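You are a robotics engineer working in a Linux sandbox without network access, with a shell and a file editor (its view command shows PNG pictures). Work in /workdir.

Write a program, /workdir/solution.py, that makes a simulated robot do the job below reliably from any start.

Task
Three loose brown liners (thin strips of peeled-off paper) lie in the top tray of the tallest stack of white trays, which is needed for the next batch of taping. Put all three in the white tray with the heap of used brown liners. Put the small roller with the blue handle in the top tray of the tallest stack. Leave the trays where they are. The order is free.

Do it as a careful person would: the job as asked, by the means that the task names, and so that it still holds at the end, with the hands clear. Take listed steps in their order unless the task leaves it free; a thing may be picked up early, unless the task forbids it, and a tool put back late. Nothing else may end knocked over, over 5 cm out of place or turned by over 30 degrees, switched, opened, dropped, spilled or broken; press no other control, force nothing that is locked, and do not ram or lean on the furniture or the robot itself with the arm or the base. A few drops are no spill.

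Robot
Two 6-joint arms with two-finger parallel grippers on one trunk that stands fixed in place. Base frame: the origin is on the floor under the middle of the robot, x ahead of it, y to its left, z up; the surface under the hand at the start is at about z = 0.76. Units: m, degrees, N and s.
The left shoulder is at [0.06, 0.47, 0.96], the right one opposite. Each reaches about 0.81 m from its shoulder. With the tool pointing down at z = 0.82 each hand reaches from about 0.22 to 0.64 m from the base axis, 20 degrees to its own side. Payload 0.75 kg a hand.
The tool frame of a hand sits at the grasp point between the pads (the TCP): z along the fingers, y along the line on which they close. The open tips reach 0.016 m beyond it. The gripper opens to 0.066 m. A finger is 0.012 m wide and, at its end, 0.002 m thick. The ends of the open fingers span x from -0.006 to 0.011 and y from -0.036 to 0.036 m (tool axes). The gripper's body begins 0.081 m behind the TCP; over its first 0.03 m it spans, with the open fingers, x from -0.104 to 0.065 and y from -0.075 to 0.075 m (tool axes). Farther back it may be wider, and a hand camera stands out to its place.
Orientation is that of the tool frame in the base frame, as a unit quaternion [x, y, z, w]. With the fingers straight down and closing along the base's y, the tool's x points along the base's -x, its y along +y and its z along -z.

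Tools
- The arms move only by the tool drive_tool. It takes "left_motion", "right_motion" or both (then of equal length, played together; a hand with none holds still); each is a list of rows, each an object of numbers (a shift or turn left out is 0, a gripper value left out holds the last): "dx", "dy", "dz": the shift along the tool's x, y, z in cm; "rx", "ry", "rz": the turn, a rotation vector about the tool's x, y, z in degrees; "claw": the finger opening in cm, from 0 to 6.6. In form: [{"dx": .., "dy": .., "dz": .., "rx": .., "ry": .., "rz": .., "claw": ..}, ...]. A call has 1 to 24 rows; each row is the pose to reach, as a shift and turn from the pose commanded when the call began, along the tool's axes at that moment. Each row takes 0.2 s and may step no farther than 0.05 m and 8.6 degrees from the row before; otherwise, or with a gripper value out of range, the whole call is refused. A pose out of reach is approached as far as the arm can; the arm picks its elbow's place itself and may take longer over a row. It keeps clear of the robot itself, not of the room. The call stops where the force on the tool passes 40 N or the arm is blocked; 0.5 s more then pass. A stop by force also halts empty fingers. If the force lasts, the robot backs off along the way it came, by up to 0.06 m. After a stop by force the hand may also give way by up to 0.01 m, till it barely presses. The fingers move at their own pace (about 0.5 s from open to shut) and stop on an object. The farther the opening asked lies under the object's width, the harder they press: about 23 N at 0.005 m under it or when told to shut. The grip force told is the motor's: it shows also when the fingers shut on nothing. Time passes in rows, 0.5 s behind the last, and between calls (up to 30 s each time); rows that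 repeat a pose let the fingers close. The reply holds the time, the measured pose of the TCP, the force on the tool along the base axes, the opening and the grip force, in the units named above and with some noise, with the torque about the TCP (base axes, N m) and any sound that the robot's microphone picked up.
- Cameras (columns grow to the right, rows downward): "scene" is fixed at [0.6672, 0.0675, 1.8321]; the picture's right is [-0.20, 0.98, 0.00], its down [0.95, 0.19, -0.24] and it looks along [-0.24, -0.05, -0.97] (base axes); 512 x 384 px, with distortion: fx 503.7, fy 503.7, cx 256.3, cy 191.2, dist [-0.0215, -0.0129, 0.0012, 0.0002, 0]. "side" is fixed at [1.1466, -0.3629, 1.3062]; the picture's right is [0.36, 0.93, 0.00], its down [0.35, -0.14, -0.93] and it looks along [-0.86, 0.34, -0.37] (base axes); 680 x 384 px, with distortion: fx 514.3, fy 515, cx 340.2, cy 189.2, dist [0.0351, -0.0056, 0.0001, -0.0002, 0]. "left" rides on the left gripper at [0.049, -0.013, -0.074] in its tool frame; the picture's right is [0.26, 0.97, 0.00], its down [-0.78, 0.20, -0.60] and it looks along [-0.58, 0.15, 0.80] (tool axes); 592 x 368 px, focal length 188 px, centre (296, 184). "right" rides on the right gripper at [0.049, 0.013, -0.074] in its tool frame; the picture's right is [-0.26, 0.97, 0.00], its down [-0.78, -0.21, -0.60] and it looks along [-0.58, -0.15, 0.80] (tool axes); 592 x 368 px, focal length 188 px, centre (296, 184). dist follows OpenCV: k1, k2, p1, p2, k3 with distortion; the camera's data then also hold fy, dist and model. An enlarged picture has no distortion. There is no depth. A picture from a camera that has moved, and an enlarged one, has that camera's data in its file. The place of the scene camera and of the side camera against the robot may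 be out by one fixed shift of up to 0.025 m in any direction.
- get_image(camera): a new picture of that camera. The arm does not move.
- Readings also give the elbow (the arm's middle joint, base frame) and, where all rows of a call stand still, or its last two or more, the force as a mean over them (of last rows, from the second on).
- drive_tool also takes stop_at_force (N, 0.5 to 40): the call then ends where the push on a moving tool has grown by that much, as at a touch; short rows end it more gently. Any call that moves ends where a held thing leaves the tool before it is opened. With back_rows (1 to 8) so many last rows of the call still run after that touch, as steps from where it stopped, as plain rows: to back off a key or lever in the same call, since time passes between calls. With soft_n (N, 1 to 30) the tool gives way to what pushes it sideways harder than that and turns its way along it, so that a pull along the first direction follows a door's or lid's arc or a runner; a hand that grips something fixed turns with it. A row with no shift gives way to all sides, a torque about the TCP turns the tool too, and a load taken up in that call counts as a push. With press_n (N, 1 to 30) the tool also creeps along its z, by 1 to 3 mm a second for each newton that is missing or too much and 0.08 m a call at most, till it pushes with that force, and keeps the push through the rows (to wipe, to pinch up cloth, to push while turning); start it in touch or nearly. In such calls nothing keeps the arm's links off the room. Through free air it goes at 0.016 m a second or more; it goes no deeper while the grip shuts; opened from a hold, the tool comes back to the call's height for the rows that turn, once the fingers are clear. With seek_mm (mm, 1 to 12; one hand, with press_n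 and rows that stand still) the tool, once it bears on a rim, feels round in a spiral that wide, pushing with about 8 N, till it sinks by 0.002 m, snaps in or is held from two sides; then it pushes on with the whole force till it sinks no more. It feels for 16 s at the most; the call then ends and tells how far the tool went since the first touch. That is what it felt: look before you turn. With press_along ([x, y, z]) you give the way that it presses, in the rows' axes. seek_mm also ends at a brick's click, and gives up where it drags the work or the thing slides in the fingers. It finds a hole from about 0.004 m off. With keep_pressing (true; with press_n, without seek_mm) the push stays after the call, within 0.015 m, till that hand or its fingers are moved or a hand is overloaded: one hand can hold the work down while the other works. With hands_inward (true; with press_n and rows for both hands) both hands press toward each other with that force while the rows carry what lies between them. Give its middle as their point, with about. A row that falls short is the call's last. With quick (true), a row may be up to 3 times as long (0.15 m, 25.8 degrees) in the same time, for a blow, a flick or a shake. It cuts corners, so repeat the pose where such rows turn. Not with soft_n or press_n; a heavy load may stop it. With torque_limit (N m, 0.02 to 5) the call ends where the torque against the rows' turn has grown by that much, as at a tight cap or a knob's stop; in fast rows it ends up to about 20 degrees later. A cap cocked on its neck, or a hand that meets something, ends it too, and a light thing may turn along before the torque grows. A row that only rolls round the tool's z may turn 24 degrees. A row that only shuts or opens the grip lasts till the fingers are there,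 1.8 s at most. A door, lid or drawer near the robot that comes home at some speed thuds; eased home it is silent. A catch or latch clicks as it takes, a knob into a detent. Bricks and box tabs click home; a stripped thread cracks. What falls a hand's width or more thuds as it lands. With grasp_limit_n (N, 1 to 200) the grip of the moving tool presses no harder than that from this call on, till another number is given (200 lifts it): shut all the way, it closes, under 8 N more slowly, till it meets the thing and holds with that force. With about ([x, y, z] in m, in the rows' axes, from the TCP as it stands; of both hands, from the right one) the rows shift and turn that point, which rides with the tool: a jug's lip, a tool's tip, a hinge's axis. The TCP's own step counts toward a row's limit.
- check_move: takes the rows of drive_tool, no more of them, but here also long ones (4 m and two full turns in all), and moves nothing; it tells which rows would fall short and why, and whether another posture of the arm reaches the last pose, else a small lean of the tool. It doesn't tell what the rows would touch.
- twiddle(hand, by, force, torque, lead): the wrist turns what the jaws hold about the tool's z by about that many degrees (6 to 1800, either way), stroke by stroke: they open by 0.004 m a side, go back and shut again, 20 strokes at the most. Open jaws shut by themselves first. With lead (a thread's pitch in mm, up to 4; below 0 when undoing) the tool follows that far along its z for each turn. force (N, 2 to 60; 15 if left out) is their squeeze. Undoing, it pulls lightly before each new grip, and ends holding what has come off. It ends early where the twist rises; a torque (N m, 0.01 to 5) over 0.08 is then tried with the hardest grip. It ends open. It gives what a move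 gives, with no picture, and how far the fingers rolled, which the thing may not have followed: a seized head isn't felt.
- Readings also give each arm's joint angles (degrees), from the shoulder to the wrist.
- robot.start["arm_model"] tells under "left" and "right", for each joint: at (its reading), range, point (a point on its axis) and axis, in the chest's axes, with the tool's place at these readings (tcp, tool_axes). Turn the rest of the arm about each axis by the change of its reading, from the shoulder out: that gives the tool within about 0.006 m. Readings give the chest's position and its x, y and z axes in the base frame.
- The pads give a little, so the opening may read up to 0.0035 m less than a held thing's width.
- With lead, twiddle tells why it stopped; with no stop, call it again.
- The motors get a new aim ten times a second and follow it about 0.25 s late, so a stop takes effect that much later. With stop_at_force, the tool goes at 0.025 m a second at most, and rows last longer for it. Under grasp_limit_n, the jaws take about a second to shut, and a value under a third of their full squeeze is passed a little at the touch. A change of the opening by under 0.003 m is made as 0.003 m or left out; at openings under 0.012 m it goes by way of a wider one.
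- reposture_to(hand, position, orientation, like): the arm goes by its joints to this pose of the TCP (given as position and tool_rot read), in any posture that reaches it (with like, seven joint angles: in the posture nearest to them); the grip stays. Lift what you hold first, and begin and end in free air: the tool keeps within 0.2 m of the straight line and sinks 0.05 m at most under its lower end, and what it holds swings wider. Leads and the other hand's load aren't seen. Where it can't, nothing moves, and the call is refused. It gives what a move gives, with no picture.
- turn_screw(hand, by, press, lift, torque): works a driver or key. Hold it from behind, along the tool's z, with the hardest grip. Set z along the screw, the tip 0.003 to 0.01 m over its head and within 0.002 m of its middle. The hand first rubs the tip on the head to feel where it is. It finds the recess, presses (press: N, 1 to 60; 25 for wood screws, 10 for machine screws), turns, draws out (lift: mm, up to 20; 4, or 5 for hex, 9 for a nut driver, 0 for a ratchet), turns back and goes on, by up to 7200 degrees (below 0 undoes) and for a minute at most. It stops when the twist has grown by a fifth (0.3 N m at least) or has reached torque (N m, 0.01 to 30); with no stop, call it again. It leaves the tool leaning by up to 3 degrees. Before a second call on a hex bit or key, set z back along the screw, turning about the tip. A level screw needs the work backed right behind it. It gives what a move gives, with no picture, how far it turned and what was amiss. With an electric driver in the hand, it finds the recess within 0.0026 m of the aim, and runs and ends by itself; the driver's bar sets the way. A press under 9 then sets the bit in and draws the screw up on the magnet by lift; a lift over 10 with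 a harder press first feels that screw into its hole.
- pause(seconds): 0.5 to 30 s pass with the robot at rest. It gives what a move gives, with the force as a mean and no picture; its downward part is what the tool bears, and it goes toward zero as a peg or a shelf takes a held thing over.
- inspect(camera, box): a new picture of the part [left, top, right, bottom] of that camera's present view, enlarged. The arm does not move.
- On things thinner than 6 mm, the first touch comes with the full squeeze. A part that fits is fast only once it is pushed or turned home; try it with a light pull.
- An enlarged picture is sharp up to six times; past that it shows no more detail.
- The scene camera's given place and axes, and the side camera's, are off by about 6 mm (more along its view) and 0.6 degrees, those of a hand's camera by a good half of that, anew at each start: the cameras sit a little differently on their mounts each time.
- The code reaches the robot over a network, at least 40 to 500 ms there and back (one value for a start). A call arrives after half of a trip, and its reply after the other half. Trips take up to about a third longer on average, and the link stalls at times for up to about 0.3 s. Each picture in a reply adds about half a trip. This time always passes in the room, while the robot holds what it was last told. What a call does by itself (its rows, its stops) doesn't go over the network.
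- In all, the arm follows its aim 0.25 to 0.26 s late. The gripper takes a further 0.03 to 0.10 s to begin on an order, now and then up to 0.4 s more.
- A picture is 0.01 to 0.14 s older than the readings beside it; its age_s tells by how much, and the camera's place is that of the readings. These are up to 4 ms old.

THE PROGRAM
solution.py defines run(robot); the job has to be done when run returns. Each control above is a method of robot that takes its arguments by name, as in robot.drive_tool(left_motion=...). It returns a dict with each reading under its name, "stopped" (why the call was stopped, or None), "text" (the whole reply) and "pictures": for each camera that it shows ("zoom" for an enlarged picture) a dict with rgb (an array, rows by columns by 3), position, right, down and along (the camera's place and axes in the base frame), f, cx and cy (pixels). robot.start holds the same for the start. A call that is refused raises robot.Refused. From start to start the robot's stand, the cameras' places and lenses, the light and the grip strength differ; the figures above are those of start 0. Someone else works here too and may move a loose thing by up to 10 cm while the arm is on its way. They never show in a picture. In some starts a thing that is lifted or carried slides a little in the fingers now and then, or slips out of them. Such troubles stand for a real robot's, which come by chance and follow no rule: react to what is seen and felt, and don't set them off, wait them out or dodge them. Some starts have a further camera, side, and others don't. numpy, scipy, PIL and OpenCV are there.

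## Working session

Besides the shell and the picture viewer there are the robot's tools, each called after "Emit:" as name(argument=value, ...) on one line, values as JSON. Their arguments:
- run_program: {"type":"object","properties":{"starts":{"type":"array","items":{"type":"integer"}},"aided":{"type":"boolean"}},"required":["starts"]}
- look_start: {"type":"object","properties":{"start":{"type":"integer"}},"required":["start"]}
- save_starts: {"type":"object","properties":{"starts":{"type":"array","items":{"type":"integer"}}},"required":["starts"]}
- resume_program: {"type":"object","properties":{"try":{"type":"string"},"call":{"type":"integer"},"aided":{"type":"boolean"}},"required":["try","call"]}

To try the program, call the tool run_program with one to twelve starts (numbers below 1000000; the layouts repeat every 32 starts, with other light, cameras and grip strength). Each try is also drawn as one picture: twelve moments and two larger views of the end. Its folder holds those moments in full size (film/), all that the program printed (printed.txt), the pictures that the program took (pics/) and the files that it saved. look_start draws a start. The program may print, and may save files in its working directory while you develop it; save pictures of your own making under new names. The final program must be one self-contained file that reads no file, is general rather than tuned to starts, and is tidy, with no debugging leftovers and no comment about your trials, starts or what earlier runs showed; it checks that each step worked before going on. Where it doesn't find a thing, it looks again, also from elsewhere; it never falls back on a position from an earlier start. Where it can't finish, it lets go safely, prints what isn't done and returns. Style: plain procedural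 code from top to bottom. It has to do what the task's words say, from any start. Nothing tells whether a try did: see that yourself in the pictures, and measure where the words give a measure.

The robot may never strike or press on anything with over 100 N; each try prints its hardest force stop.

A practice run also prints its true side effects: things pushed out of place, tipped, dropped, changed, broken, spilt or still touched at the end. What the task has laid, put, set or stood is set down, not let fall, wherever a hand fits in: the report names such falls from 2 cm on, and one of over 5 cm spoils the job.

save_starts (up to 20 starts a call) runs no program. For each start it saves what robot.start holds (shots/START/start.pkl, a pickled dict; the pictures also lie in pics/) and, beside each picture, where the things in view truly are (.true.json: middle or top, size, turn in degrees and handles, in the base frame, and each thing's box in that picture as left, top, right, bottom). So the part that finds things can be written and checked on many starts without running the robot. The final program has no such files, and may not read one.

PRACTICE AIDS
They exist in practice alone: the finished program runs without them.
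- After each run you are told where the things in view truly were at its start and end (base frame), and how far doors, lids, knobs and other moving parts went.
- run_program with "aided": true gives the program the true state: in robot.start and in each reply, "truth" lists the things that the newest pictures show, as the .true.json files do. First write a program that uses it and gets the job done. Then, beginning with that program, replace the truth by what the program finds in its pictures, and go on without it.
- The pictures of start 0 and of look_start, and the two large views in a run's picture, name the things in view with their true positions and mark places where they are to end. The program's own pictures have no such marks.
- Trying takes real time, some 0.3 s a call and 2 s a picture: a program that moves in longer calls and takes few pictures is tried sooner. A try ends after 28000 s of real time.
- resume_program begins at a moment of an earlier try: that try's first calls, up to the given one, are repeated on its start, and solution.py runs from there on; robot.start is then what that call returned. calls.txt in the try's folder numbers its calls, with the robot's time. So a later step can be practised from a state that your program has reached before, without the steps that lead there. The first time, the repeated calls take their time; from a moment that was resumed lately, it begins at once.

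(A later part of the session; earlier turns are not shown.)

View /workdir/view/a.png

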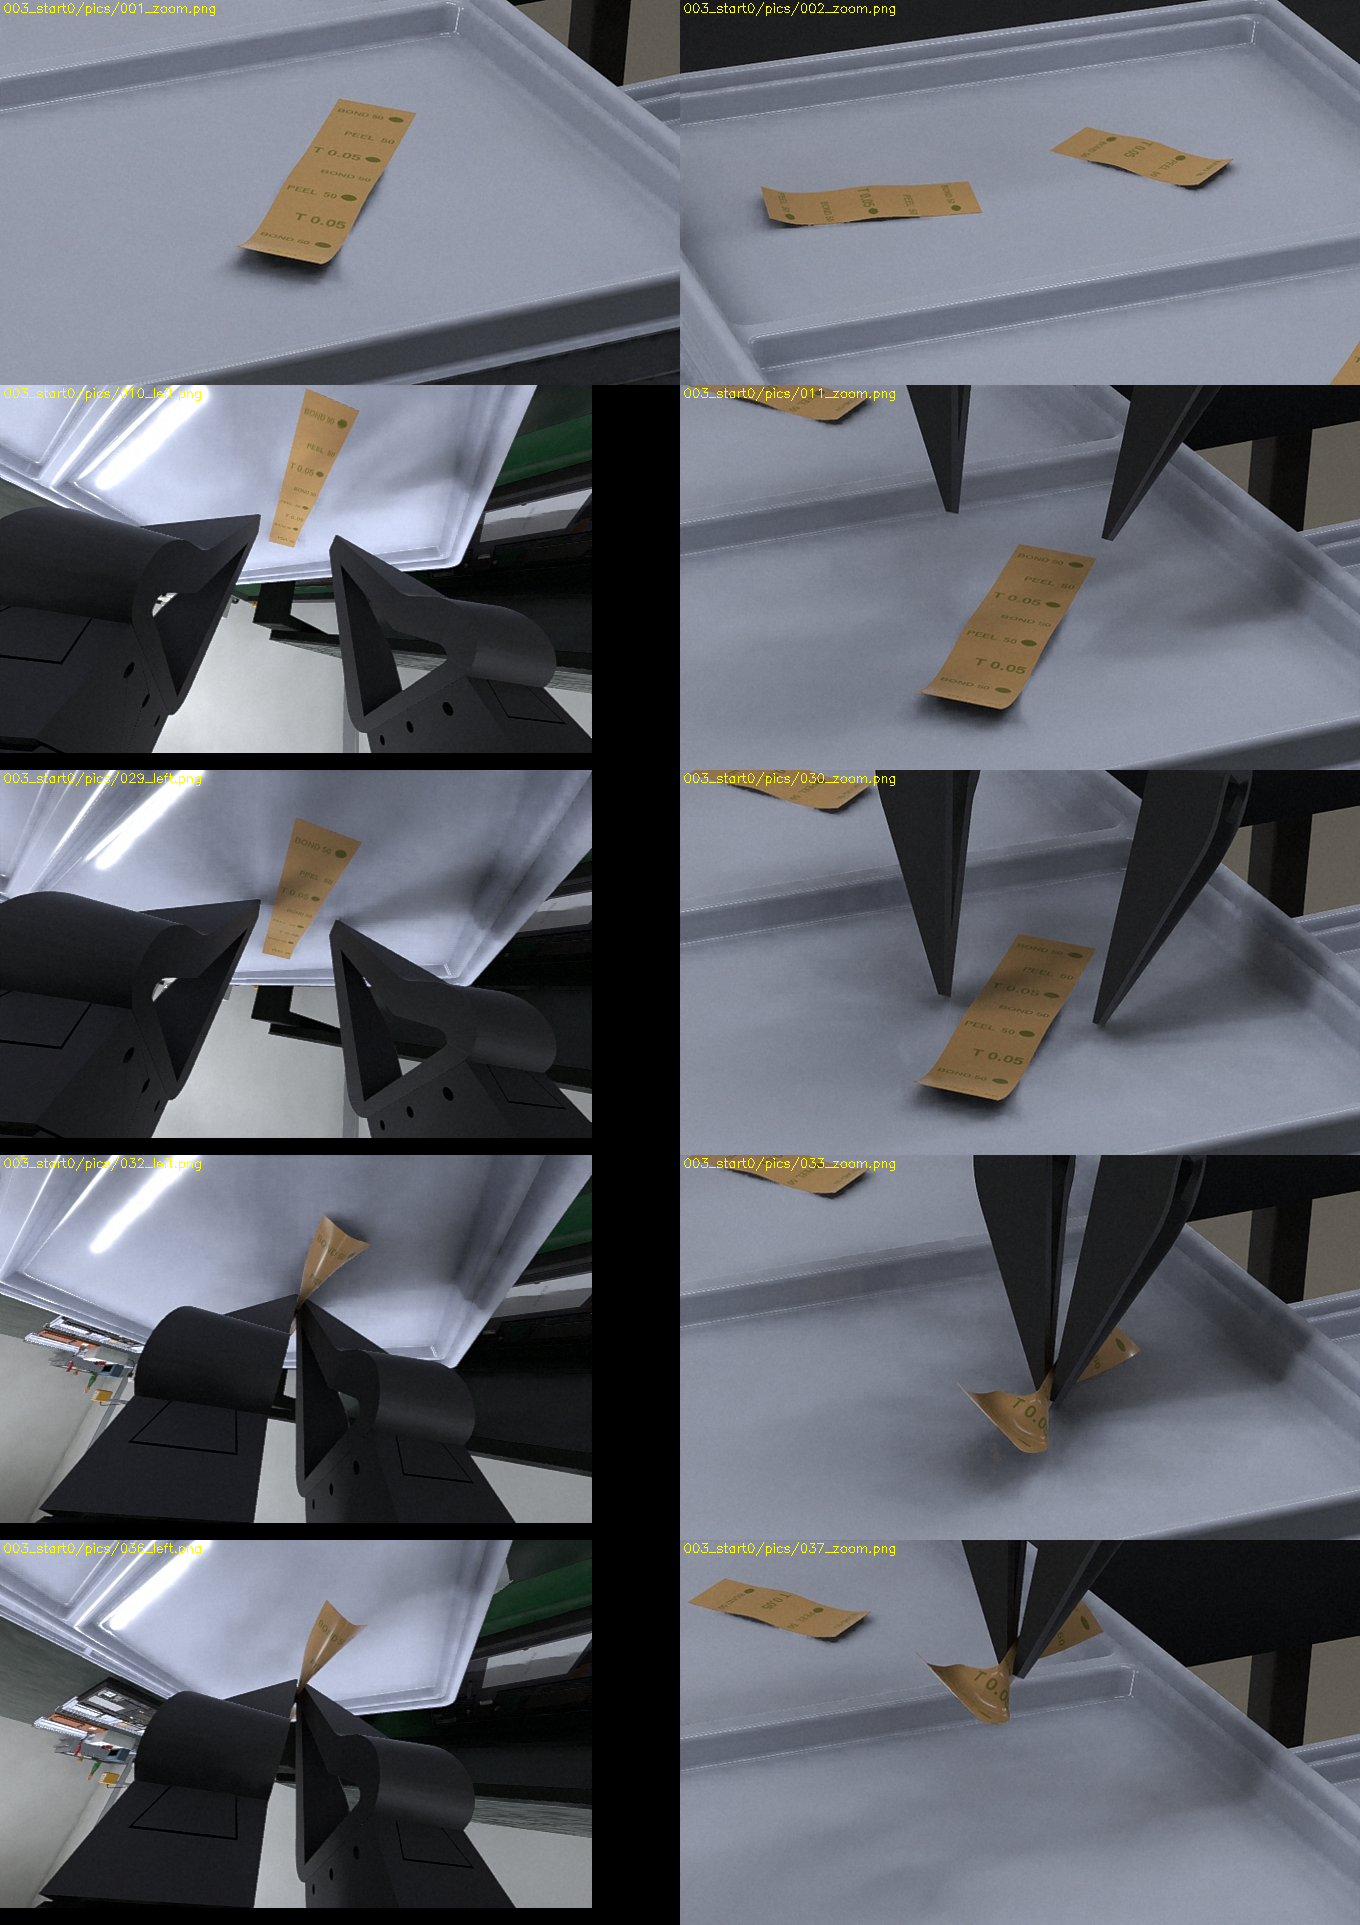

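```bash
cd /workdir
cat > dev/kin.py <<'E'
import numpy as np
from scipy.spatial.transform import Rotation as Rot
def fk(m,q,chest=(0,0,0.96)):
    R=np.eye(3); t=np.zeros(3); ax=[];pt=[]
    for i in range(7):
        a=np.array(m['axis'][i]); p=np.array(m['point'][i])
        ax.append(R@a); pt.append(R@p+t+chest)
        Ri=Rot.from_rotvec(a*np.radians(q[i]-m['at'][i])).as_matrix()
        t=t+R@(p-Ri@p); R=R@Ri
    P=R@np.array(m['tcp'])+t+chest; T=R@np.array(m['tool_axes']).T
    J=np.array([np.r_[np.cross(a,P-p),a] for a,p in zip(ax,pt)]).T
    return P,T,J
def ik(m,P,T,q):
    q=np.array(q,float)
    for _ in range(100):
        p,t,J=fk(m,q)
        e=np.r_[P-p,Rot.from_matrix(T@t.T).as_rotvec()]
        d=np.linalg.solve(J.T@J+1e-5*np.eye(7),J.T@e); d*=min(1,0.2/max(1e-9,abs(d).max()))
        q+=np.degrees(d)
        if abs(e).max()<1e-6: break
    return q
E
cat > dev/a1.py <<'E'
import sys,pickle; sys.path.insert(0,'dev')
from kin import *
np.set_printoptions(precision=2,suppress=True,linewidth=200)
L=pickle.load(open(sys.argv[1]+'/log.pkl','rb')); h=sys.argv[2]
s=L[0][2]; m=s['arm_model'][h]
P=np.array(s[h+'_position']);T=Rot.from_quat(s[h+'_tool_rot']).as_matrix()
ix=[0,1,3,4,5,6]
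for i,(n,kw,r) in enumerate(L):
    if h+'_motion' in kw:
        w=kw[h+'_motion'][-1]
        P=P+T@np.array([w['dx'],w['dy'],w['dz']])/100; T=T@Rot.from_rotvec([w['rx'],w['ry'],w['rz']],degrees=True).as_matrix()
        q=np.array(r[h+'_joint angles']); p,t,J=fk(m,q)
        qc=ik(m,P,T,q)
        tau=J.T@np.r_[r[h+'_contact_force'],r[h+'_torque']]
        print(i,'q',q[ix],'dq',(q-qc)[ix],'tau',tau[ix],'dp',(np.array(r[h+'_position'])-P)*1000,'fk',np.round(np.linalg.norm(p-r[h+'_position'])*1000,1))
E
python3 dev/a1.py runs/003_start0 left; python3 dev/a1.py runs/003_start0 right
```

```text
4 q [46.6 44.7 33.9 -1.8 72.3  3.3] dq [ 0.14 -0.62  0.92 -0.17  0.51  0.16] tau [-0.05  4.03  7.46 -0.02  6.85 -0.02] dp [-3.48  2.11 -0.66] fk 0.5
5 q [46.5 46.2 31.4 -1.6 72.3  3.2] dq [ 0.19  0.12 -0.28 -0.19  0.74  0.28] tau [0.25 4.65 7.53 0.09 6.64 0.03] dp [-1.96  0.01 -0.66] fk 0.2
7 q [46.4 45.9 45.1 -1.6 60.8  3.3] dq [ 0.11  2.56 -1.21  0.    0.88  0.12] tau [ 0.54 -2.07 -7.44  0.01 -6.41 -0.03] dp [ -0.36  -0.95 -23.1 ] fk 1.0
8 q [46.4 43.4 46.  -1.6 60.5  3.3] dq [ 0.07  2.66 -1.39 -0.01  0.84  0.01] tau [ 0.2  -1.94 -6.98 -0.01 -6.15 -0.01] dp [  1.36  -2.02 -22.05] fk 0.4
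11 q [46.4 43.2 46.9 -1.6 60.   3.3] dq [ 0.07  2.45 -1.23  0.01  1.09 -0.01] tau [ 0.31 -2.46 -7.17  0.02 -5.8   0.01] dp [  0.56  -1.41 -20.05] fk 1.1
12 q [46.4 43.2 47.6 -1.6 59.2  3.3] dq [ 0.07  2.42 -1.24  0.02  1.03 -0.04] tau [ 0.36 -2.12 -7.06 -0.03 -5.79 -0.03] dp [  0.36  -1.29 -19.85] fk 0.7
13 q [46.4 43.2 48.3 -1.6 58.5  3.3] dq [ 0.07  2.37 -1.21  0.03  1.06 -0.06] tau [ 0.82 -1.93 -7.18  0.09 -5.9  -0.05] dp [  0.16  -0.97 -19.96] fk 0.4
14 q [46.4 43.2 48.7 -1.7 57.9  3.3] dq [ 0.07  2.31 -1.47 -0.05  1.17 -0.09] tau [ 0.44 -2.84 -6.98  0.02 -5.28  0.02] dp [  0.35  -1.36 -17.86] fk 0.2
15 q [46.4 43.2 49.8 -1.7 56.9  3.3] dq [ 0.07  2.24 -1.   -0.04  0.88 -0.11] tau [ 0.33 -2.   -6.93 -0.02 -5.5  -0.02] dp [ -0.24  -1.05 -19.86] fk 0.3
16 q [46.4 43.2 49.9 -1.7 56.5  3.3] dq [ 0.07  2.15 -1.51 -0.02  1.17 -0.14] tau [ 0.78 -2.25 -6.54  0.06 -5.03 -0.04] dp [  0.37  -1.04 -16.06] fk 0.4
17 q [46.4 43.2 50.7 -1.7 55.7  3.3] dq [ 0.07  2.06 -1.31 -0.01  1.06 -0.16] tau [ 0.42 -1.95 -5.81  0.02 -4.39 -0.  ] dp [  0.27  -0.94 -16.27] fk 0.3
18 q [46.4 43.2 51.3 -1.7 55.   3.3] dq [ 0.07  1.95 -1.28  0.    1.04 -0.19] tau [-0.08 -2.01 -6.23 -0.08 -4.71 -0.01] dp [  0.19  -0.95 -15.27] fk 0.3
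19 q [46.4 43.2 51.5 -1.7 54.5  3.3] dq [ 0.07  1.84 -1.63  0.02  1.21 -0.22] tau [-0.53 -2.27 -5.67 -0.19 -4.1  -0.01] dp [  0.71  -1.55 -12.07] fk 0.6
20 q [46.4 43.1 52.  -1.7 53.8  3.3] dq [ 0.07  1.61 -1.67  0.04  1.17 -0.24] tau [ 0.22 -3.88 -7.28  0.03 -4.83  0.03] dp [ 0.73 -1.67 -9.27] fk 0.7
21 q [46.4 42.9 52.7 -1.7 52.9  3.3] dq [ 0.06  1.28 -1.51  0.05  0.93 -0.27] tau [-0.05 -5.58 -8.32 -0.13 -5.06  0.02] dp [ 1.08 -1.71 -5.37] fk 0.5
22 q [46.4 42.6 53.3 -1.8 52.2  3.3] dq [ 0.06  0.85 -1.44 -0.03  0.89 -0.29] tau [-0.13 -5.88 -8.17 -0.15 -4.74  0.  ] dp [ 1.25 -1.67 -1.37] fk 0.4
23 q [46.4 42.5 53.7 -1.8 51.6  3.3] dq [ 0.06  0.62 -1.56 -0.01  0.95 -0.32] tau [-0.41 -7.29 -8.54 -0.25 -4.47  0.01] dp [ 1.54 -1.84  2.53] fk 0.5
24 q [46.3 42.3 54.3 -1.8 50.7  3.3] dq [-0.04  0.28 -1.48  0.    0.71 -0.35] tau [ 0.59 -8.06 -9.44 -0.   -4.98 -0.  ] dp [ 2.15 -2.13  6.43] fk 0.6
27 q [45.7 42.2 54.5 -2.1 50.4  3.2] dq [-0.64  0.18 -1.28 -0.3   0.41 -0.45] tau [-1.3  -7.86 -9.22 -0.6  -4.85 -0.11] dp [7.85 3.27 6.53] fk 0.3
30 q [46.9 42.  45.7 -1.8 61.   3.7] dq [-0.22  0.46  0.53  0.25 -0.1  -0.44] tau [ 0.01  4.77  7.11  0.09  4.8  -0.01] dp [ 0.31  1.56 -9.13] fk 0.5
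3 q [42.5 -5.7 93.3  0.4 92.6 22.6] dq [-0.02  0.64 -0.19  0.38 -0.3   0.13] tau [-0.01 -0.21 -3.97 -0.02 -2.58  0.04] dp [ 1.4  3.  -2.9] fk 0.3
```

```bash
cd /workdir; cat > dev/lib1.py <<'E'
import pickle
import numpy as np
from scipy.spatial.transform import Rotation as Rot
np.set_printoptions(precision=3,suppress=True,linewidth=200)
LOG=[]
S={'cmd':{}}
UP=np.array([0,0,1.])
SH={'left':np.array([0.06,0.47,0.96]),'right':np.array([0.06,-0.47,0.96])}
def call(robot,name,tag='',**kw):
    r=getattr(robot,name)(**kw)
    LOG.append((name,dict(kw,tag=tag),r))
    if 'left_position' in r: S['r']=r
    if 'truth' in r and r['truth']: S['truth']=r['truth']
    return r
def begin(robot):
    S['r']=robot.start; LOG.append(('start',{},robot.start)); S['truth']=robot.start['truth']
    for h in SH: S['cmd'][h]=pose(h)
def dump():
    pickle.dump(LOG,open('log.pkl','wb'))
def pose(hand):
    r=S['r']
    return np.array(r[hand+'_position']),Rot.from_quat(r[hand+'_tool_rot']).as_matrix()
def show(hand,tag=''):
    r=S['r']; p,R=pose(hand)
    print(len(LOG)-1,tag,'t',r['t'],'p',p,'err',np.round((p-S['cmd'][hand][0])*1000),'F',r[hand+'_contact_force'],'gap',r[hand+'_finger_gap'],r[hand+'_grasp_force'],'stop',r['stopped'])
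def frame(head,tilt):
    a,t=np.radians(head),np.radians(tilt)
    d=np.array([np.cos(a),np.sin(a),0]); 
    z=d*np.sin(t)-np.array([0,0,1])*np.cos(t); y=np.array([-d[1],d[0],0])
    return np.column_stack([np.cross(y,z),y,z])
def go(robot,hand,p,R=None,claw=None,step=0.03,turn=6,hold=0,**kw):
    p0,R0=S['cmd'][hand]
    if R is None: R=R0
    d=R0.T@(np.array(p)-p0); w=Rot.from_matrix(R0.T@R).as_rotvec(degrees=True)
    n=int(min(24-hold,max(1,np.ceil(np.linalg.norm(d)/step),np.ceil(np.linalg.norm(w)/turn))))
    rows=[]
    for k in list(range(1,n+1))+[n]*hold:
        f=k/n
        row=dict(zip(('dx','dy','dz','rx','ry','rz'),map(float,np.r_[d*100*f,w*f])))
        if claw is not None: row['claw']=claw
        rows.append(row)
    r=call(robot,'drive_tool',**{hand+'_motion':rows},**kw)
    S['cmd'][hand]=(np.array(p),R)
    return r
def rel(robot,hand,p,R=None,**kw):
    pm,Rm=pose(hand); pc,Rc=S['cmd'][hand]
    return go(robot,hand,pc+p-pm,None if R is None else R@Rm.T@Rc,**kw)
def plan(hand,g,ang,maxd=60):
    best=None
    az=np.degrees(np.arctan2(*(g-SH[hand])[1::-1]))
    for flip in (-360,-180,0,180,360):
      for d in range(-maxd,maxd+1,5):
        head=ang+flip+d
        if abs(head-az)>110: continue
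        for tilt in range(0,46,3):
            R=frame(head,tilt)
            if np.linalg.norm(g+UP*0.04-0.216*R[:,2]-SH[hand])<0.592:
                c=abs(d)+0.6*tilt+0.02*abs(head-az)
                if best is None or c<best[0]: best=(c,head,tilt,d)
                break
    return best
def zoom(robot,cam,p,half,tag=''):
    c=robot.start['pictures'][cam]; v=p-c['position']; z=v@c['along']
    u,w=c['cx']+c['f']*(v@c['right'])/z,c['cy']+c['f']*(v@c['down'])/z
    H,W=c['rgb'].shape[:2]; a=max(c['f']*half/z,H/12); b=a*W/H
    u=np.clip(u,b,W-b); w=np.clip(w,a,H-a)
    return call(robot,'inspect',tag,camera=cam,box=[int(u-b),int(w-a),int(u+b),int(w+a)])
E
cat > dev/e2.py <<'E'
def run(robot):
    begin(robot)
    try: work(robot)
    finally: dump()
def press(robot,h,n,claw,force):
    R=S['cmd'][h][1]
    z0=pose(h)[0][2]
    r=call(robot,'drive_tool',**{h+'_motion':[{'claw':claw}]*n},press_n=force,press_along=[float(x) for x in R.T@-UP])
    print('   ',r['text'].split('t: ')[0][:200])
def work(robot):
    go(robot,'right',[0.3,-0.45,1.08],frame(0,0))
    h='left'
    for i in range(3):
        call(robot,'get_image',camera='scene')
        tr=S['truth']
        heap=[t for t in robot.start['truth'] if t['name']=='liner tray'][0]
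        L=[t for t in tr if t['name']=='used liner' and t['centre'][2]>0.9]
        L.sort(key=lambda t:-t['centre'][0]-t['centre'][1]); t=L[0]
        k=np.array(t['own_corners']); a=(k[0]+k[3])/2; b=(k[1]+k[2])/2
        ang=np.degrees(np.arctan2(*(b-a)[1::-1]))
        g=(a+b)/2; g[2]=0.919
        pl=plan(h,g,ang); print('plan',g,ang,pl)
        R=frame(pl[1],pl[2]); off=-0.016*R[:,2]-0.003*R[:,0]
        rel(robot,h,g+off+UP*0.075,R,claw=4.2); show(h,'over')
        rel(robot,h,g+off+UP*0.045,R); show(h)
        rel(robot,h,g+off+UP*0.03,R); show(h)
        call(robot,'get_image','hover',camera=h)
        rel(robot,h,g+off+UP*0.02,R); show(h)
        press(robot,h,12,4.2,2); show(h,'press')
        call(robot,'get_image','down',camera=h)
        go(robot,h,*S['cmd'][h],claw=0,hold=1); show(h,'close')
        rel(robot,h,g+off+UP*0.09,R); show(h,'lift')
        call(robot,'get_image','lift',camera=h)
        c=np.array(heap['centre'])+[-0.085,0.05*(i-1),0]; c[2]=0.763
        R=frame(-20,0)
        rel(robot,h,np.r_[c[:2],1.0],R); show(h,'carry')
        rel(robot,h,c+UP*0.07,R); show(h)
        rel(robot,h,c+UP*0.04,R); show(h)
        rel(robot,h,c+UP*0.028,R); show(h)
        go(robot,h,*S['cmd'][h],claw=4.2,hold=1); show(h,'open')
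        call(robot,'get_image','open',camera=h)
        rel(robot,h,np.r_[c[:2],1.03],R); show(h)
        call(robot,'get_image','up',camera=h)
    call(robot,'get_image',camera='scene')
E
cat dev/lib1.py dev/e2.py > solution.py
```

```text
(no output)
```

Emit:
run_program(starts=[0,6,12,9], aided=true)

```text
start 0: the program ran to its end; ended at 75 s after 59 calls; force stops 1, the hardest at 40 N; side effects: none; picture: runs/004_start0/film.png
truly, at the start (base frame, m): used liner middle [0.358, 0.003, 0.92], its own corners [[0.373, 0.027, 0.922], [0.33, -0.004, 0.92], [0.343, -0.022, 0.92], [0.386, 0.009, 0.922]], 100% lying open; liner tray middle [0.428, 0.284, 0.768], turned -89.0 degrees; used liner middle [0.517, -0.002, 0.921], its own corners [[0.473, 0.024, 0.919], [0.545, -0.044, 0.926], [0.56, -0.028, 0.926], [0.488, 0.04, 0.919]], 100% lying open; used liner middle [0.36, -0.087, 0.921], its own corners [[0.355, -0.053, 0.92], [0.344, -0.116, 0.924], [0.365, -0.12, 0.924], [0.377, -0.057, 0.92]], 100% lying open; tape roller middle [0.377, -0.332, 0.811], turned -88.0 degrees; work tray middle [0.441, -0.038, 0.925], turned -90.0 degrees; battery tray middle [0.44, -0.038, 0.912], turned -90.0 degrees; battery tray middle [0.441, -0.037, 0.899], turned -90.0 degrees; battery tray middle [0.441, -0.037, 0.886], turned -90.0 degrees; battery tray middle [0.442, -0.037, 0.873], turned -90.0 degrees; battery tray middle [0.441, -0.037, 0.86], turned -90.0 degrees; battery tray middle [0.441, -0.037, 0.847], turned -91.0 degrees; battery tray middle [0.441, -0.037, 0.834], turned -91.0 degrees; battery tray middle [0.442, -0.037, 0.821], turned -90.0 degrees; battery tray middle [0.441, -0.037, 0.808], turned -91.0 degrees; battery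 tray middle [0.44, -0.037, 0.795], turned -90.0 degrees
truly, at the end (base frame, m): used liner middle [0.349, 0.283, 0.768], its own corners [[0.328, 0.297, 0.763], [0.368, 0.264, 0.764], [0.372, 0.273, 0.763], [0.331, 0.303, 0.766]], 46% lying open; liner tray middle [0.428, 0.284, 0.768], turned -89.0 degrees; used liner middle [0.341, 0.234, 0.77], its own corners [[0.297, 0.255, 0.768], [0.372, 0.202, 0.783], [0.386, 0.214, 0.772], [0.308, 0.27, 0.765]], 75% lying open; used liner middle [0.349, 0.338, 0.77], its own corners [[0.325, 0.351, 0.763], [0.355, 0.324, 0.785], [0.369, 0.341, 0.782], [0.328, 0.357, 0.766]], 42% lying open; tape roller middle [0.377, -0.332, 0.811], turned -88.0 degrees; work tray middle [0.436, -0.039, 0.925], turned -91.0 degrees; used liner middle [0.448, 0.305, 0.765], its own corners [[0.439, 0.339, 0.767], [0.436, 0.272, 0.766], [0.458, 0.271, 0.765], [0.461, 0.338, 0.766]], 100% lying open; used liner middle [0.467, 0.336, 0.77], its own corners [[0.448, 0.361, 0.768], [0.465, 0.304, 0.776], [0.486, 0.311, 0.774], [0.469, 0.367, 0.767]], 100% lying open; used liner middle [0.475, 0.308, 0.772], its own corners [[0.455, 0.33, 0.771], [0.474, 0.278, 0.777], [0.495, 0.286, 0.776], [0.476, 0.337, 0.77]], 100% lying open; used liner middle [0.455, 0.36, 0.766], its own corners [[0.437, 0.391, 0.766], [0.451, 0.325, 0.769], [0.472, 0.329, 0.767], [0.458, 0.395, 0.763]], 100% lying open; used liner middle [0.468, 0.35, 0.77], its own corners [[0.454, 0.376, 0.767], [0.461, 0.322, 0.777], [0.482, 0.324, 0.776], [0.476, 0.378, 0.765]], 100% lying open; used liner middle [0.465, 0.274, 0.768], its own corners [[0.478, 0.302, 0.773], [0.436, 0.26, 0.769], [0.451, 0.245, 0.766], [0.494, 0.287, 0.769]], 100% lying open; used liner middle [0.478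, 0.322, 0.768], its own corners [[0.499, 0.358, 0.772], [0.441, 0.301, 0.767], [0.457, 0.285, 0.766], [0.514, 0.342, 0.773]], 100% lying open; used liner middle [0.481, 0.296, 0.767], its own corners [[0.51, 0.33, 0.768], [0.441, 0.28, 0.771], [0.453, 0.262, 0.768], [0.523, 0.312, 0.765]], 100% lying open; roller wheel middle [0.378, -0.397, 0.814], turned to -0.0 degrees (shut 0.0, open 360.0); used liner middle [0.485, 0.299, 0.766], its own corners [[0.443, 0.309, 0.767], [0.517, 0.269, 0.767], [0.527, 0.289, 0.768], [0.453, 0.329, 0.77]], 100% lying open
truly, parts that move: roller wheel turns from 0 (shut) to 360 (open) degrees: -0 at the start, -0 to -0 on the way, -0 at the end; left margin of the part-used tape sheet turns from 0 (shut) to 90 (open) degrees: -0 at the start, -0 to -0 on the way, -0 at the end
5] err [  1.  15. -74.] F [20.6, -29.4, 5.5] gap 0.0416 0.1 stop None
    
27 press t 35.2 p [0.354 0.003 0.936] err [  0.  17. -94.] F [17.4, -26.9, 6.2] gap 0.0413 0.0 stop None
29 close t 36.5 p [0.354 0.003 0.936] err [ -0.  16. -94.] F [16.0, -24.2, 5.4] gap 0.0016 20.5 stop None
30 lift t 37.9 p [0.356 0.    1.019] err [   0.   15. -100.] F [-11.3, 15.9, -6.9] gap 0.0016 20.3 stop None
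32 carry t 42.8 p [0.299 0.276 1.013] err [-43.   7. -87.] F [10.2, -10.3, 1.7] gap 0.0016 21.1 stop None
33  t 44.8 p [0.336 0.298 0.842] err [-51.  21. -78.] F [2.4, -3.3, 5.5] gap 0.0016 20.4 stop None
34  t 45.8 p [0.34  0.294 0.799] err [-54.  31. -82.] F [-10.8, 6.5, 2.7] gap 0.0016 20.7 stop None
35  t 46.6 p [0.344 0.285 0.791] err [-52.  31. -82.] F [-11.0, 7.8, 4.4] gap 0.0016 20.4 stop None
36 open t 47.8 p [0.346 0.283 0.79 ] err [-51.  30. -82.] F [-5.8, 4.2, 4.1] gap 0.0416 0.1 stop None
38  t 50.0 p [0.35  0.272 1.017] err [-44.  18. -96.] F [0.2, 0.9, -8.7] gap 0.0416 0.1 stop None
plan [ 0.359 -0.087  0.919] -100.9540626433983 (np.float64(16.98282431303139), np.float64(-100.9540626433983), 27, 0)
41 over t 54.0 p [ 0.411 -0.05   1.001] err [   8.   50. -104.] F [-7.4, 10.2, -1.1] gap 0.0416 0.1 stop None
42  t 55.2 p [ 0.365 -0.091  0.982] err [  14.   42. -102.] F [-1.4, 1.6, 4.6] gap 0.0416 0.1 stop None
43  t 56.0 p [ 0.359 -0.085  0.942] err [  14.   39. -125.] F [20.4, -29.9, 4.1] gap 0.0416 0.1 stop None
45  t 57.0 p [ 0.358 -0.083  0.952] err [  13.   39. -127.] F [21.5, -30.5, 3.9] gap 0.0416 0.0 stop None
    
46 press t 60.0 p [ 0.357 -0.081  0.94 ] err [  12.   41. -140.] F [16.5, -22.4, 9.0] gap 0.0413 0.0 stop None
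48 close t 61.3 p [ 0.36 -0.08  0.94] err [  15.   41. -139.] F [14.3, -18.0, 6.4] gap 0.0016 19.8 stop None
49 lift t 62.8 p [ 0.358 -0.087  1.008] err [  14.   37. -157.] F [-3.2, 3.0, 1.3] gap 0.0016 20.1 stop None
51 carry t 66.8 p [0.238 0.313 1.035] err [ -91.   16. -121.] F [8.9, -8.3, 4.2] gap 0.0016 19.8 stop None
52  t 68.9 p [0.327 0.376 0.839] err [-107.   58. -116.] F [2.2, -1.5, 5.2] gap 0.0016 19.1 stop None
53  t 69.9 p [0.345 0.345 0.797] err [-105.   70. -122.] F [-10.9, 5.1, 4.0] gap 0.0016 19.9 stop None
54  t 70.9 p [0.346 0.334 0.789] err [-102.   70. -123.] F [-10.9, 4.8, 6.1] gap 0.0016 19.7 stop None
55 open t 72.1 p [0.347 0.334 0.789] err [-101.   70. -123.] F [-7.6, 4.4, 3.5] gap 0.0416 0.0 stop None
57  t 74.6 p [0.355 0.317 1.016] err [ -89.   52. -138.] F [-0.8, 0.3, -8.5] gap 0.0416 0.0 stop None

start 6: the program crashed; ended at 3 s after 2 calls; force stops 0; side effects: none; picture: runs/004_start6/film.png
truly, at the start (base frame, m): used liner middle [0.397, -0.073, 0.92], its own corners [[0.413, -0.05, 0.922], [0.369, -0.078, 0.92], [0.38, -0.097, 0.92], [0.425, -0.069, 0.922]], 100% lying open; liner tray middle [0.482, 0.204, 0.768], turned -92.0 degrees; used liner middle [0.555, -0.087, 0.921], its own corners [[0.513, -0.058, 0.919], [0.581, -0.13, 0.926], [0.597, -0.115, 0.926], [0.529, -0.043, 0.919]], 100% lying open; used liner middle [0.394, -0.163, 0.921], its own corners [[0.391, -0.129, 0.92], [0.376, -0.191, 0.924], [0.397, -0.196, 0.924], [0.412, -0.134, 0.92]], 100% lying open; tape roller middle [0.397, -0.409, 0.811], turned -92.0 degrees; work tray middle [0.477, -0.118, 0.925], turned -93.0 degrees; battery tray middle [0.476, -0.118, 0.912], turned -93.0 degrees; battery tray middle [0.477,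 -0.118, 0.899], turned -94.0 degrees; battery tray middle [0.478, -0.118, 0.886], turned -94.0 degrees; battery tray middle [0.479, -0.118, 0.873], turned -94.0 degrees; battery tray middle [0.478, -0.118, 0.86], turned -94.0 degrees; battery tray middle [0.477, -0.118, 0.847], turned -94.0 degrees; battery tray middle [0.478, -0.118, 0.834], turned -94.0 degrees; battery tray middle [0.479, -0.118, 0.821], turned -94.0 degrees; battery tray middle [0.478, -0.118, 0.808], turned -94.0 degrees; battery tray middle [0.477, -0.118, 0.795], turned -93.0 degrees
truly, at the end (base frame, m): used liner middle [0.397, -0.073, 0.92], its own corners [[0.413, -0.05, 0.922], [0.369, -0.078, 0.92], [0.38, -0.097, 0.92], [0.425, -0.069, 0.922]], 100% lying open; liner tray middle [0.482, 0.204, 0.768], turned -92.0 degrees; used liner middle [0.555, -0.087, 0.921], its own corners [[0.513, -0.058, 0.919], [0.581, -0.13, 0.926], [0.597, -0.115, 0.926], [0.529, -0.043, 0.919]], 100% lying open; used liner middle [0.394, -0.163, 0.921], its own corners [[0.391, -0.129, 0.92], [0.376, -0.191, 0.924], [0.397, -0.196, 0.924], [0.412, -0.134, 0.92]], 100% lying open; tape roller middle [0.397, -0.409, 0.811], turned -92.0 degrees; work tray middle [0.477, -0.118, 0.925], turned -93.0 degrees; roller wheel middle [0.396, -0.474, 0.814], turned to -0.0 degrees (shut 0.0, open 360.0); finished tray middle [0.482, -0.451, 0.807], turned -89.0 degrees; battery tray middle [0.481, -0.451, 0.794], turned -89.0 degrees; left margin of the part-used tape sheet middle [0.5, -0.451, 0.802], turned to -0.0 degrees (shut 0.0, open 90.0); battery tray middle [0.482, -0.451, 0.781], turned -89.0 degrees; piece of clear film middle [0.332, 0.066, 0.767], its own corners [[0.314, 0.046, 0.763], [0.347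, 0.051, 0.761], [0.35, 0.079, 0.76], [0.336, 0.066, 0.761]], 56% lying open; tape strip middle [0.527, -0.433, 0.803], turned 1.0 degrees; tape strip middle [0.527, -0.415, 0.803], turned 1.0 degrees; tape strip middle [0.527, -0.397, 0.803], turned 1.0 degrees; battery tray middle [0.481, -0.451, 0.768], turned -89.0 degrees
truly, parts that move: roller wheel turns from 0 (shut) to 360 (open) degrees: -0 at the start, -0 to -0 on the way, -0 at the end; left margin of the part-used tape sheet turns from 0 (shut) to 90 (open) degrees: -0 at the start, -0 to -0 on the way, -0 at the end
plan [ 0.555 -0.086  0.919] -46.63657704161674 None
Traceback (most recent call last):
  File "solution.py", line 70, in run
    try: work(robot)
         ~~~~^^^^^^^
  File "solution.py", line 90, in work
    R=frame(pl[1],pl[2]); off=-0.016*R[:,2]-0.003*R[:,0]
            ~~^^^
TypeError: 'NoneType' object is not subscriptable

start 12: the program crashed; ended at 4 s after 2 calls; force stops 0; side effects: none; picture: runs/004_start12/film.png
truly, at the start (base frame, m): used liner middle [0.464, 0.012, 0.92], its own corners [[0.478, 0.036, 0.922], [0.436, 0.005, 0.92], [0.449, -0.013, 0.92], [0.491, 0.018, 0.922]], 100% lying open; liner tray middle [0.529, 0.294, 0.768], turned -88.0 degrees; used liner middle [0.623, 0.009, 0.921], its own corners [[0.579, 0.035, 0.919], [0.652, -0.032, 0.926], [0.666, -0.016, 0.926], [0.593, 0.051, 0.919]], 100% lying open; used liner middle [0.467, -0.078, 0.921], its own corners [[0.462, -0.045, 0.92], [0.451, -0.107, 0.924], [0.473, -0.111, 0.924], [0.483, -0.048, 0.92]], 100% lying open; tape roller middle [0.488, -0.323, 0.811], turned -88.0 degrees; work tray middle [0.547, -0.027, 0.925], turned -89.0 degrees; battery tray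 middle [0.546, -0.027, 0.912], turned -89.0 degrees; battery tray middle [0.547, -0.027, 0.899], turned -89.0 degrees; battery tray middle [0.548, -0.027, 0.886], turned -90.0 degrees; battery tray middle [0.548, -0.027, 0.873], turned -90.0 degrees; battery tray middle [0.548, -0.027, 0.86], turned -90.0 degrees; battery tray middle [0.547, -0.027, 0.847], turned -90.0 degrees; piece of clear film middle [0.389, 0.146, 0.767], its own corners [[0.373, 0.125, 0.763], [0.405, 0.133, 0.761], [0.406, 0.16, 0.76], [0.393, 0.147, 0.761]], 56% lying open; battery tray middle [0.548, -0.027, 0.834], turned -90.0 degrees; battery tray middle [0.549, -0.027, 0.821], turned -89.0 degrees; battery tray middle [0.548, -0.027, 0.808], turned -90.0 degrees
truly, at the end (base frame, m): used liner middle [0.464, 0.012, 0.92], its own corners [[0.478, 0.036, 0.922], [0.436, 0.005, 0.92], [0.449, -0.013, 0.92], [0.491, 0.018, 0.922]], 100% lying open; liner tray middle [0.529, 0.294, 0.768], turned -88.0 degrees; used liner middle [0.623, 0.009, 0.921], its own corners [[0.579, 0.035, 0.919], [0.652, -0.032, 0.926], [0.666, -0.016, 0.926], [0.593, 0.051, 0.919]], 100% lying open; used liner middle [0.467, -0.078, 0.921], its own corners [[0.462, -0.045, 0.92], [0.451, -0.107, 0.924], [0.473, -0.111, 0.924], [0.483, -0.048, 0.92]], 100% lying open; tape roller middle [0.488, -0.323, 0.811], turned -88.0 degrees; work tray middle [0.547, -0.027, 0.925], turned -89.0 degrees; roller wheel middle [0.491, -0.388, 0.814], turned to -0.0 degrees (shut 0.0, open 360.0); piece of clear film middle [0.389, 0.146, 0.767], its own corners [[0.373, 0.125, 0.763], [0.405, 0.133, 0.761], [0.406, 0.16, 0.76], [0.393, 0.147, 0.761]], 56% lying open; battery tray middle [0.546, -0.027, 0.912], turned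 -89.0 degrees; battery tray middle [0.547, -0.027, 0.899], turned -89.0 degrees; battery tray middle [0.548, -0.027, 0.886], turned -90.0 degrees; battery tray middle [0.548, -0.027, 0.873], turned -90.0 degrees; finished tray middle [0.575, -0.36, 0.807], turned -85.0 degrees; battery tray middle [0.548, -0.027, 0.86], turned -90.0 degrees; battery tray middle [0.574, -0.36, 0.794], turned -85.0 degrees; battery tray middle [0.547, -0.027, 0.847], turned -90.0 degrees
truly, parts that move: roller wheel turns from 0 (shut) to 360 (open) degrees: -0 at the start, -0 to -0 on the way, -0 at the end
plan [0.623 0.009 0.919] -42.5459683254729 None
Traceback (most recent call last):
  File "solution.py", line 70, in run
    try: work(robot)
         ~~~~^^^^^^^
  File "solution.py", line 90, in work
    R=frame(pl[1],pl[2]); off=-0.016*R[:,2]-0.003*R[:,0]
            ~~^^^
TypeError: 'NoneType' object is not subscriptable

start 9: the program ran to its end; ended at 74 s after 59 calls; force stops 6, the hardest at 40 N; side effects: none; picture: runs/004_start9/film.png
truly, at the start (base frame, m): used liner middle [0.318, -0.005, 0.92], its own corners [[0.333, 0.019, 0.922], [0.29, -0.011, 0.92], [0.302, -0.029, 0.92], [0.345, 0.001, 0.922]], 100% lying open; liner tray middle [0.39, 0.276, 0.768], turned -90.0 degrees; used liner middle [0.477, -0.012, 0.921], its own corners [[0.433, 0.015, 0.919], [0.504, -0.054, 0.926], [0.52, -0.038, 0.926], [0.449, 0.03, 0.919]], 100% lying open; used liner middle [0.319, -0.095, 0.921], its own corners [[0.314, -0.062, 0.92], [0.302, -0.124, 0.924], [0.324, -0.128, 0.924], [0.336, -0.066, 0.92]], 100% lying open; tape roller middle [0.333, -0.34, 0.811], turned -89.0 degrees; work tray middle [0.4, -0.046, 0.925],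 turned -91.0 degrees; battery tray middle [0.399, -0.047, 0.912], turned -91.0 degrees; battery tray middle [0.4, -0.046, 0.899], turned -91.0 degrees; battery tray middle [0.401, -0.046, 0.886], turned -91.0 degrees; battery tray middle [0.401, -0.046, 0.873], turned -91.0 degrees; battery tray middle [0.401, -0.046, 0.86], turned -91.0 degrees; battery tray middle [0.4, -0.046, 0.847], turned -91.0 degrees; battery tray middle [0.401, -0.046, 0.834], turned -91.0 degrees; battery tray middle [0.402, -0.046, 0.821], turned -91.0 degrees; battery tray middle [0.401, -0.046, 0.808], turned -91.0 degrees; battery tray middle [0.4, -0.046, 0.795], turned -91.0 degrees
truly, at the end (base frame, m): used liner middle [0.296, 0.28, 0.768], its own corners [[0.271, 0.28, 0.763], [0.322, 0.271, 0.764], [0.322, 0.278, 0.764], [0.271, 0.289, 0.765]], 44% lying open; liner tray middle [0.39, 0.276, 0.768], turned -90.0 degrees; used liner middle [0.285, 0.237, 0.772], its own corners [[0.327, 0.226, 0.763], [0.27, 0.263, 0.766], [0.26, 0.261, 0.786], [0.326, 0.243, 0.776]], 59% lying open; used liner middle [0.308, 0.044, 0.989], its own corners [[0.323, 0.067, 0.984], [0.313, 0.028, 0.985], [0.294, 0.035, 0.98], [0.316, 0.067, 0.976]], 51% lying open; tape roller middle [0.333, -0.34, 0.811], turned -89.0 degrees; work tray middle [0.399, -0.048, 0.925], turned -91.0 degrees; battery tray middle [0.398, -0.049, 0.912], turned -91.0 degrees; battery tray middle [0.4, -0.047, 0.899], turned -91.0 degrees; battery tray middle [0.401, -0.047, 0.886], turned -91.0 degrees; battery tray middle [0.402, -0.047, 0.873], turned -91.0 degrees; battery tray middle [0.401, -0.047, 0.86], turned -91.0 degrees; battery tray middle [0.4, -0.047, 0.847], turned -91.0 degrees; battery tray middle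 [0.401, -0.047, 0.834], turned -91.0 degrees; battery tray middle [0.402, -0.047, 0.821], turned -91.0 degrees; battery tray middle [0.401, -0.047, 0.808], turned -91.0 degrees; battery tray middle [0.4, -0.047, 0.795], turned -91.0 degrees
truly, parts that move: roller wheel turns from 0 (shut) to 360 (open) degrees: -0 at the start, -0 to -0 on the way, -0 at the end; left margin of the part-used tape sheet turns from 0 (shut) to 90 (open) degrees: -0 at the start, -0 to -0 on the way, -0 at the end
, -3.9, 6.5] gap 0.0013 32.6 stop None
36 open t 48.7 p [0.306 0.275 0.789] err [ 11. -10.  -6.] F [2.5, -2.1, 6.0] gap 0.0413 0.0 stop None
38  t 51.3 p [0.291 0.288 1.017] err [ -4.   3. -19.] F [-1.0, -0.6, -9.2] gap 0.0413 0.1 stop None
plan [ 0.32  -0.097  0.919] -100.86852534016873 (np.float64(15.110242058532966), np.float64(-100.86852534016873), 24, 0)
41 over t 55.4 p [ 0.325 -0.089  1.035] err [1. 6. 7.] F [-8.3, 17.2, -4.6] gap 0.0413 0.1 stop None
42  t 56.4 p [ 0.32  -0.098  0.977] err [0. 2. 4.] F [5.9, -12.2, 7.9] gap 0.0413 0.1 stop None
43  t 57.4 p [ 0.322 -0.093  0.941] err [  1.   2. -20.] F [18.4, -33.2, 3.1] gap 0.0413 0.1 stop None
45  t 58.5 p [ 0.322 -0.092  0.957] err [  2.   3. -18.] F [19.1, -30.8, 3.9] gap 0.0413 0.0 stop None
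    
46 press t 61.5 p [ 0.322 -0.092  0.937] err [  3.   2. -38.] F [15.0, -26.3, 6.2] gap 0.0413 0.1 stop None
48 close t 62.9 p [ 0.325 -0.093  0.937] err [  6.   2. -38.] F [17.2, -26.1, 6.5] gap 0.0016 30.5 stop None
49 lift t 64.0 p [ 0.313 -0.09   1.039] err [ -2.   5. -24.] F [-9.5, 17.9, -5.3] gap 0.0016 29.7 stop None
51 carry t 66.3 p [0.308 0.054 1.006] err [   0. -267.  -18.] F [0.8, -1.4, 2.5] gap 0.0016 30.0 stop stopped in row 8 (left hand): the force on the tool passed its limit at 40 N (the readings are from after the stop); the commanded pose is now the measured one
52  t 67.7 p [0.308 0.053 1.005] err [   3. -540.  154.] F [4.5, -5.4, 3.8] gap 0.0016 29.8 stop stopped in row 4 (left hand): the force on the tool passed its limit at 40 N (the readings are from after the stop); the commanded pose is now the measured one
53  t 68.7 p [0.308 0.052 1.005] err [   7. -814.  357.] F [5.4, -9.8, 5.2] gap 0.0016 30.4 stop stopped in row 2 (left hand): the force on the tool passed its limit at 40 N (the readings are from after the stop); the commanded pose is now the measured one
54  t 69.7 p [0.309 0.051 1.006] err [   10. -1089.   571.] F [5.9, -8.3, 6.0] gap 0.0016 29.4 stop stopped in row 2 (left hand): the force on the tool passed its limit at 40 N (the readings are from after the stop); the commanded pose is now the measured one
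55 open t 71.9 p [0.309 0.05  1.006] err [   11. -1090.   571.] F [5.3, -7.6, 5.9] gap 0.0416 0.1 stop None
57  t 73.2 p [0.305 0.033 1.013] err [   11. -1382.   555.] F [11.1, -22.2, 8.0] gap 0.0416 0.0 stop stopped in row 3 (left hand): the force on the tool passed its limit at 40 N (the readings are from after the stop); the commanded pose is now the measured one
```

```bash
cd /workdir; head -24 runs/004_start0/printed.txt | cut -c1-260; grep -n "stopped" runs/004_start9/printed.txt | cut -c1-130 | head -3
```

```text
plan [ 0.516 -0.002  0.919] -43.36342295838328 (np.float64(16.251859211274734), np.float64(-43.36342295838328), 27, 0)
3 over t 6.5 p [0.511 0.001 1.006] err [-2. -0. -3.] F [-4.6, 4.3, 1.4] gap 0.0421 0.0 stop None
4  t 7.4 p [ 0.514 -0.001  0.959] err [ -2.  -2. -24.] F [25.7, -28.0, 5.0] gap 0.0421 0.0 stop None
5  t 8.1 p [ 0.514 -0.001  0.959] err [ -0.  -4. -30.] F [0.2, -0.1, -0.5] gap 0.0421 0.0 stop stopped in row 1 (left hand): the force on the tool passed its limit at 40 N (the readings are from after the stop); the commanded pose is now the measured one
7  t 9.0 p [0.513 0.    0.94 ] err [ -1.  -5. -44.] F [25.4, -27.6, 4.6] gap 0.0421 0.6 stop None
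    
8 press t 12.0 p [0.513 0.001 0.94 ] err [ -1.  -4. -45.] F [20.8, -22.8, 9.1] gap 0.0421 0.1 stop None
10 close t 13.3 p [0.514 0.003 0.94 ] err [  1.  -2. -44.] F [2.8, -1.6, 1.1] gap 0.0016 23.0 stop None
11 lift t 14.5 p [0.513 0.001 1.004] err [  1.  -3. -65.] F [-13.5, 15.2, -5.1] gap 0.0016 22.8 stop None
13 carry t 17.3 p [0.345 0.228 1.013] err [  3.  -9. -52.] F [12.0, -11.5, 4.1] gap 0.0016 23.0 stop None
14  t 19.3 p [0.336 0.243 0.847] err [ -4.   0. -38.] F [2.3, -3.1, 6.2] gap 0.0016 23.1 stop None
15  t 20.2 p [0.339 0.24  0.799] err [ -8.   7. -42.] F [-10.2, 7.8, 3.5] gap 0.0016 23.0 stop None
16  t 21.0 p [0.343 0.235 0.79 ] err [ -8.   8. -43.] F [-9.1, 9.2, 4.1] gap 0.0016 22.8 stop None
17 open t 22.2 p [0.344 0.234 0.789] err [ -7.   6. -44.] F [-4.7, 5.1, 3.6] gap 0.0416 0.0 stop None
19  t 24.7 p [0.35  0.223 1.015] err [  1.  -4. -59.] F [0.1, 1.8, -8.9] gap 0.0416 0.1 stop None
plan [0.357 0.002 0.919] -144.78240703180728 (np.float64(10.24320845282924), np.float64(-139.78240703180728), 6, 5)
22 over t 29.6 p [0.355 0.019 1.013] err [  0.  13. -56.] F [-8.8, 13.3, -4.1] gap 0.0416 0.1 stop None
23  t 30.6 p [0.358 0.003 0.962] err [  2.  15. -74.] F [21.4, -31.0, 5.9] gap 0.0416 0.1 stop None
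24  t 31.3 p [0.356 0.001 0.965] err [  2.  14. -75.] F [21.8, -29.6, 7.3] gap 0.0416 0.2 stop None
26  t 32.2 p [0.355 0.002 0.955] err [  1.  15. -74.] F [20.6, -29.4, 5.5] gap 0.0416 0.1 stop None
    
27 press t 35.2 p [0.354 0.003 0.936] err [  0.  17. -94.] F [17.4, -26.9, 6.2] gap 0.0413 0.0 stop None
29 close t 36.5 p [0.354 0.003 0.936] err [ -0.  16. -94.] F [16.0, -24.2, 5.4] gap 0.0016 20.5 stop None
30 lift t 37.9 p [0.356 0.    1.019] err [   0.   15. -100.] F [-11.3, 15.9, -6.9] gap 0.0016 20.3 stop None
13:16  t 21.4 p [0.308 0.224 0.806] err [ 6. -5.  8.] F [3.1, -3.9, -5.5] gap 0.0013 32.8 stop stopped in row 1 (left hand): the f
40:51 carry t 66.3 p [0.308 0.054 1.006] err [   0. -267.  -18.] F [0.8, -1.4, 2.5] gap 0.0016 30.0 stop stopped in row 8 (left ha
41:52  t 67.7 p [0.308 0.053 1.005] err [   3. -540.  154.] F [4.5, -5.4, 3.8] gap 0.0016 29.8 stop stopped in row 4 (left hand): 
```

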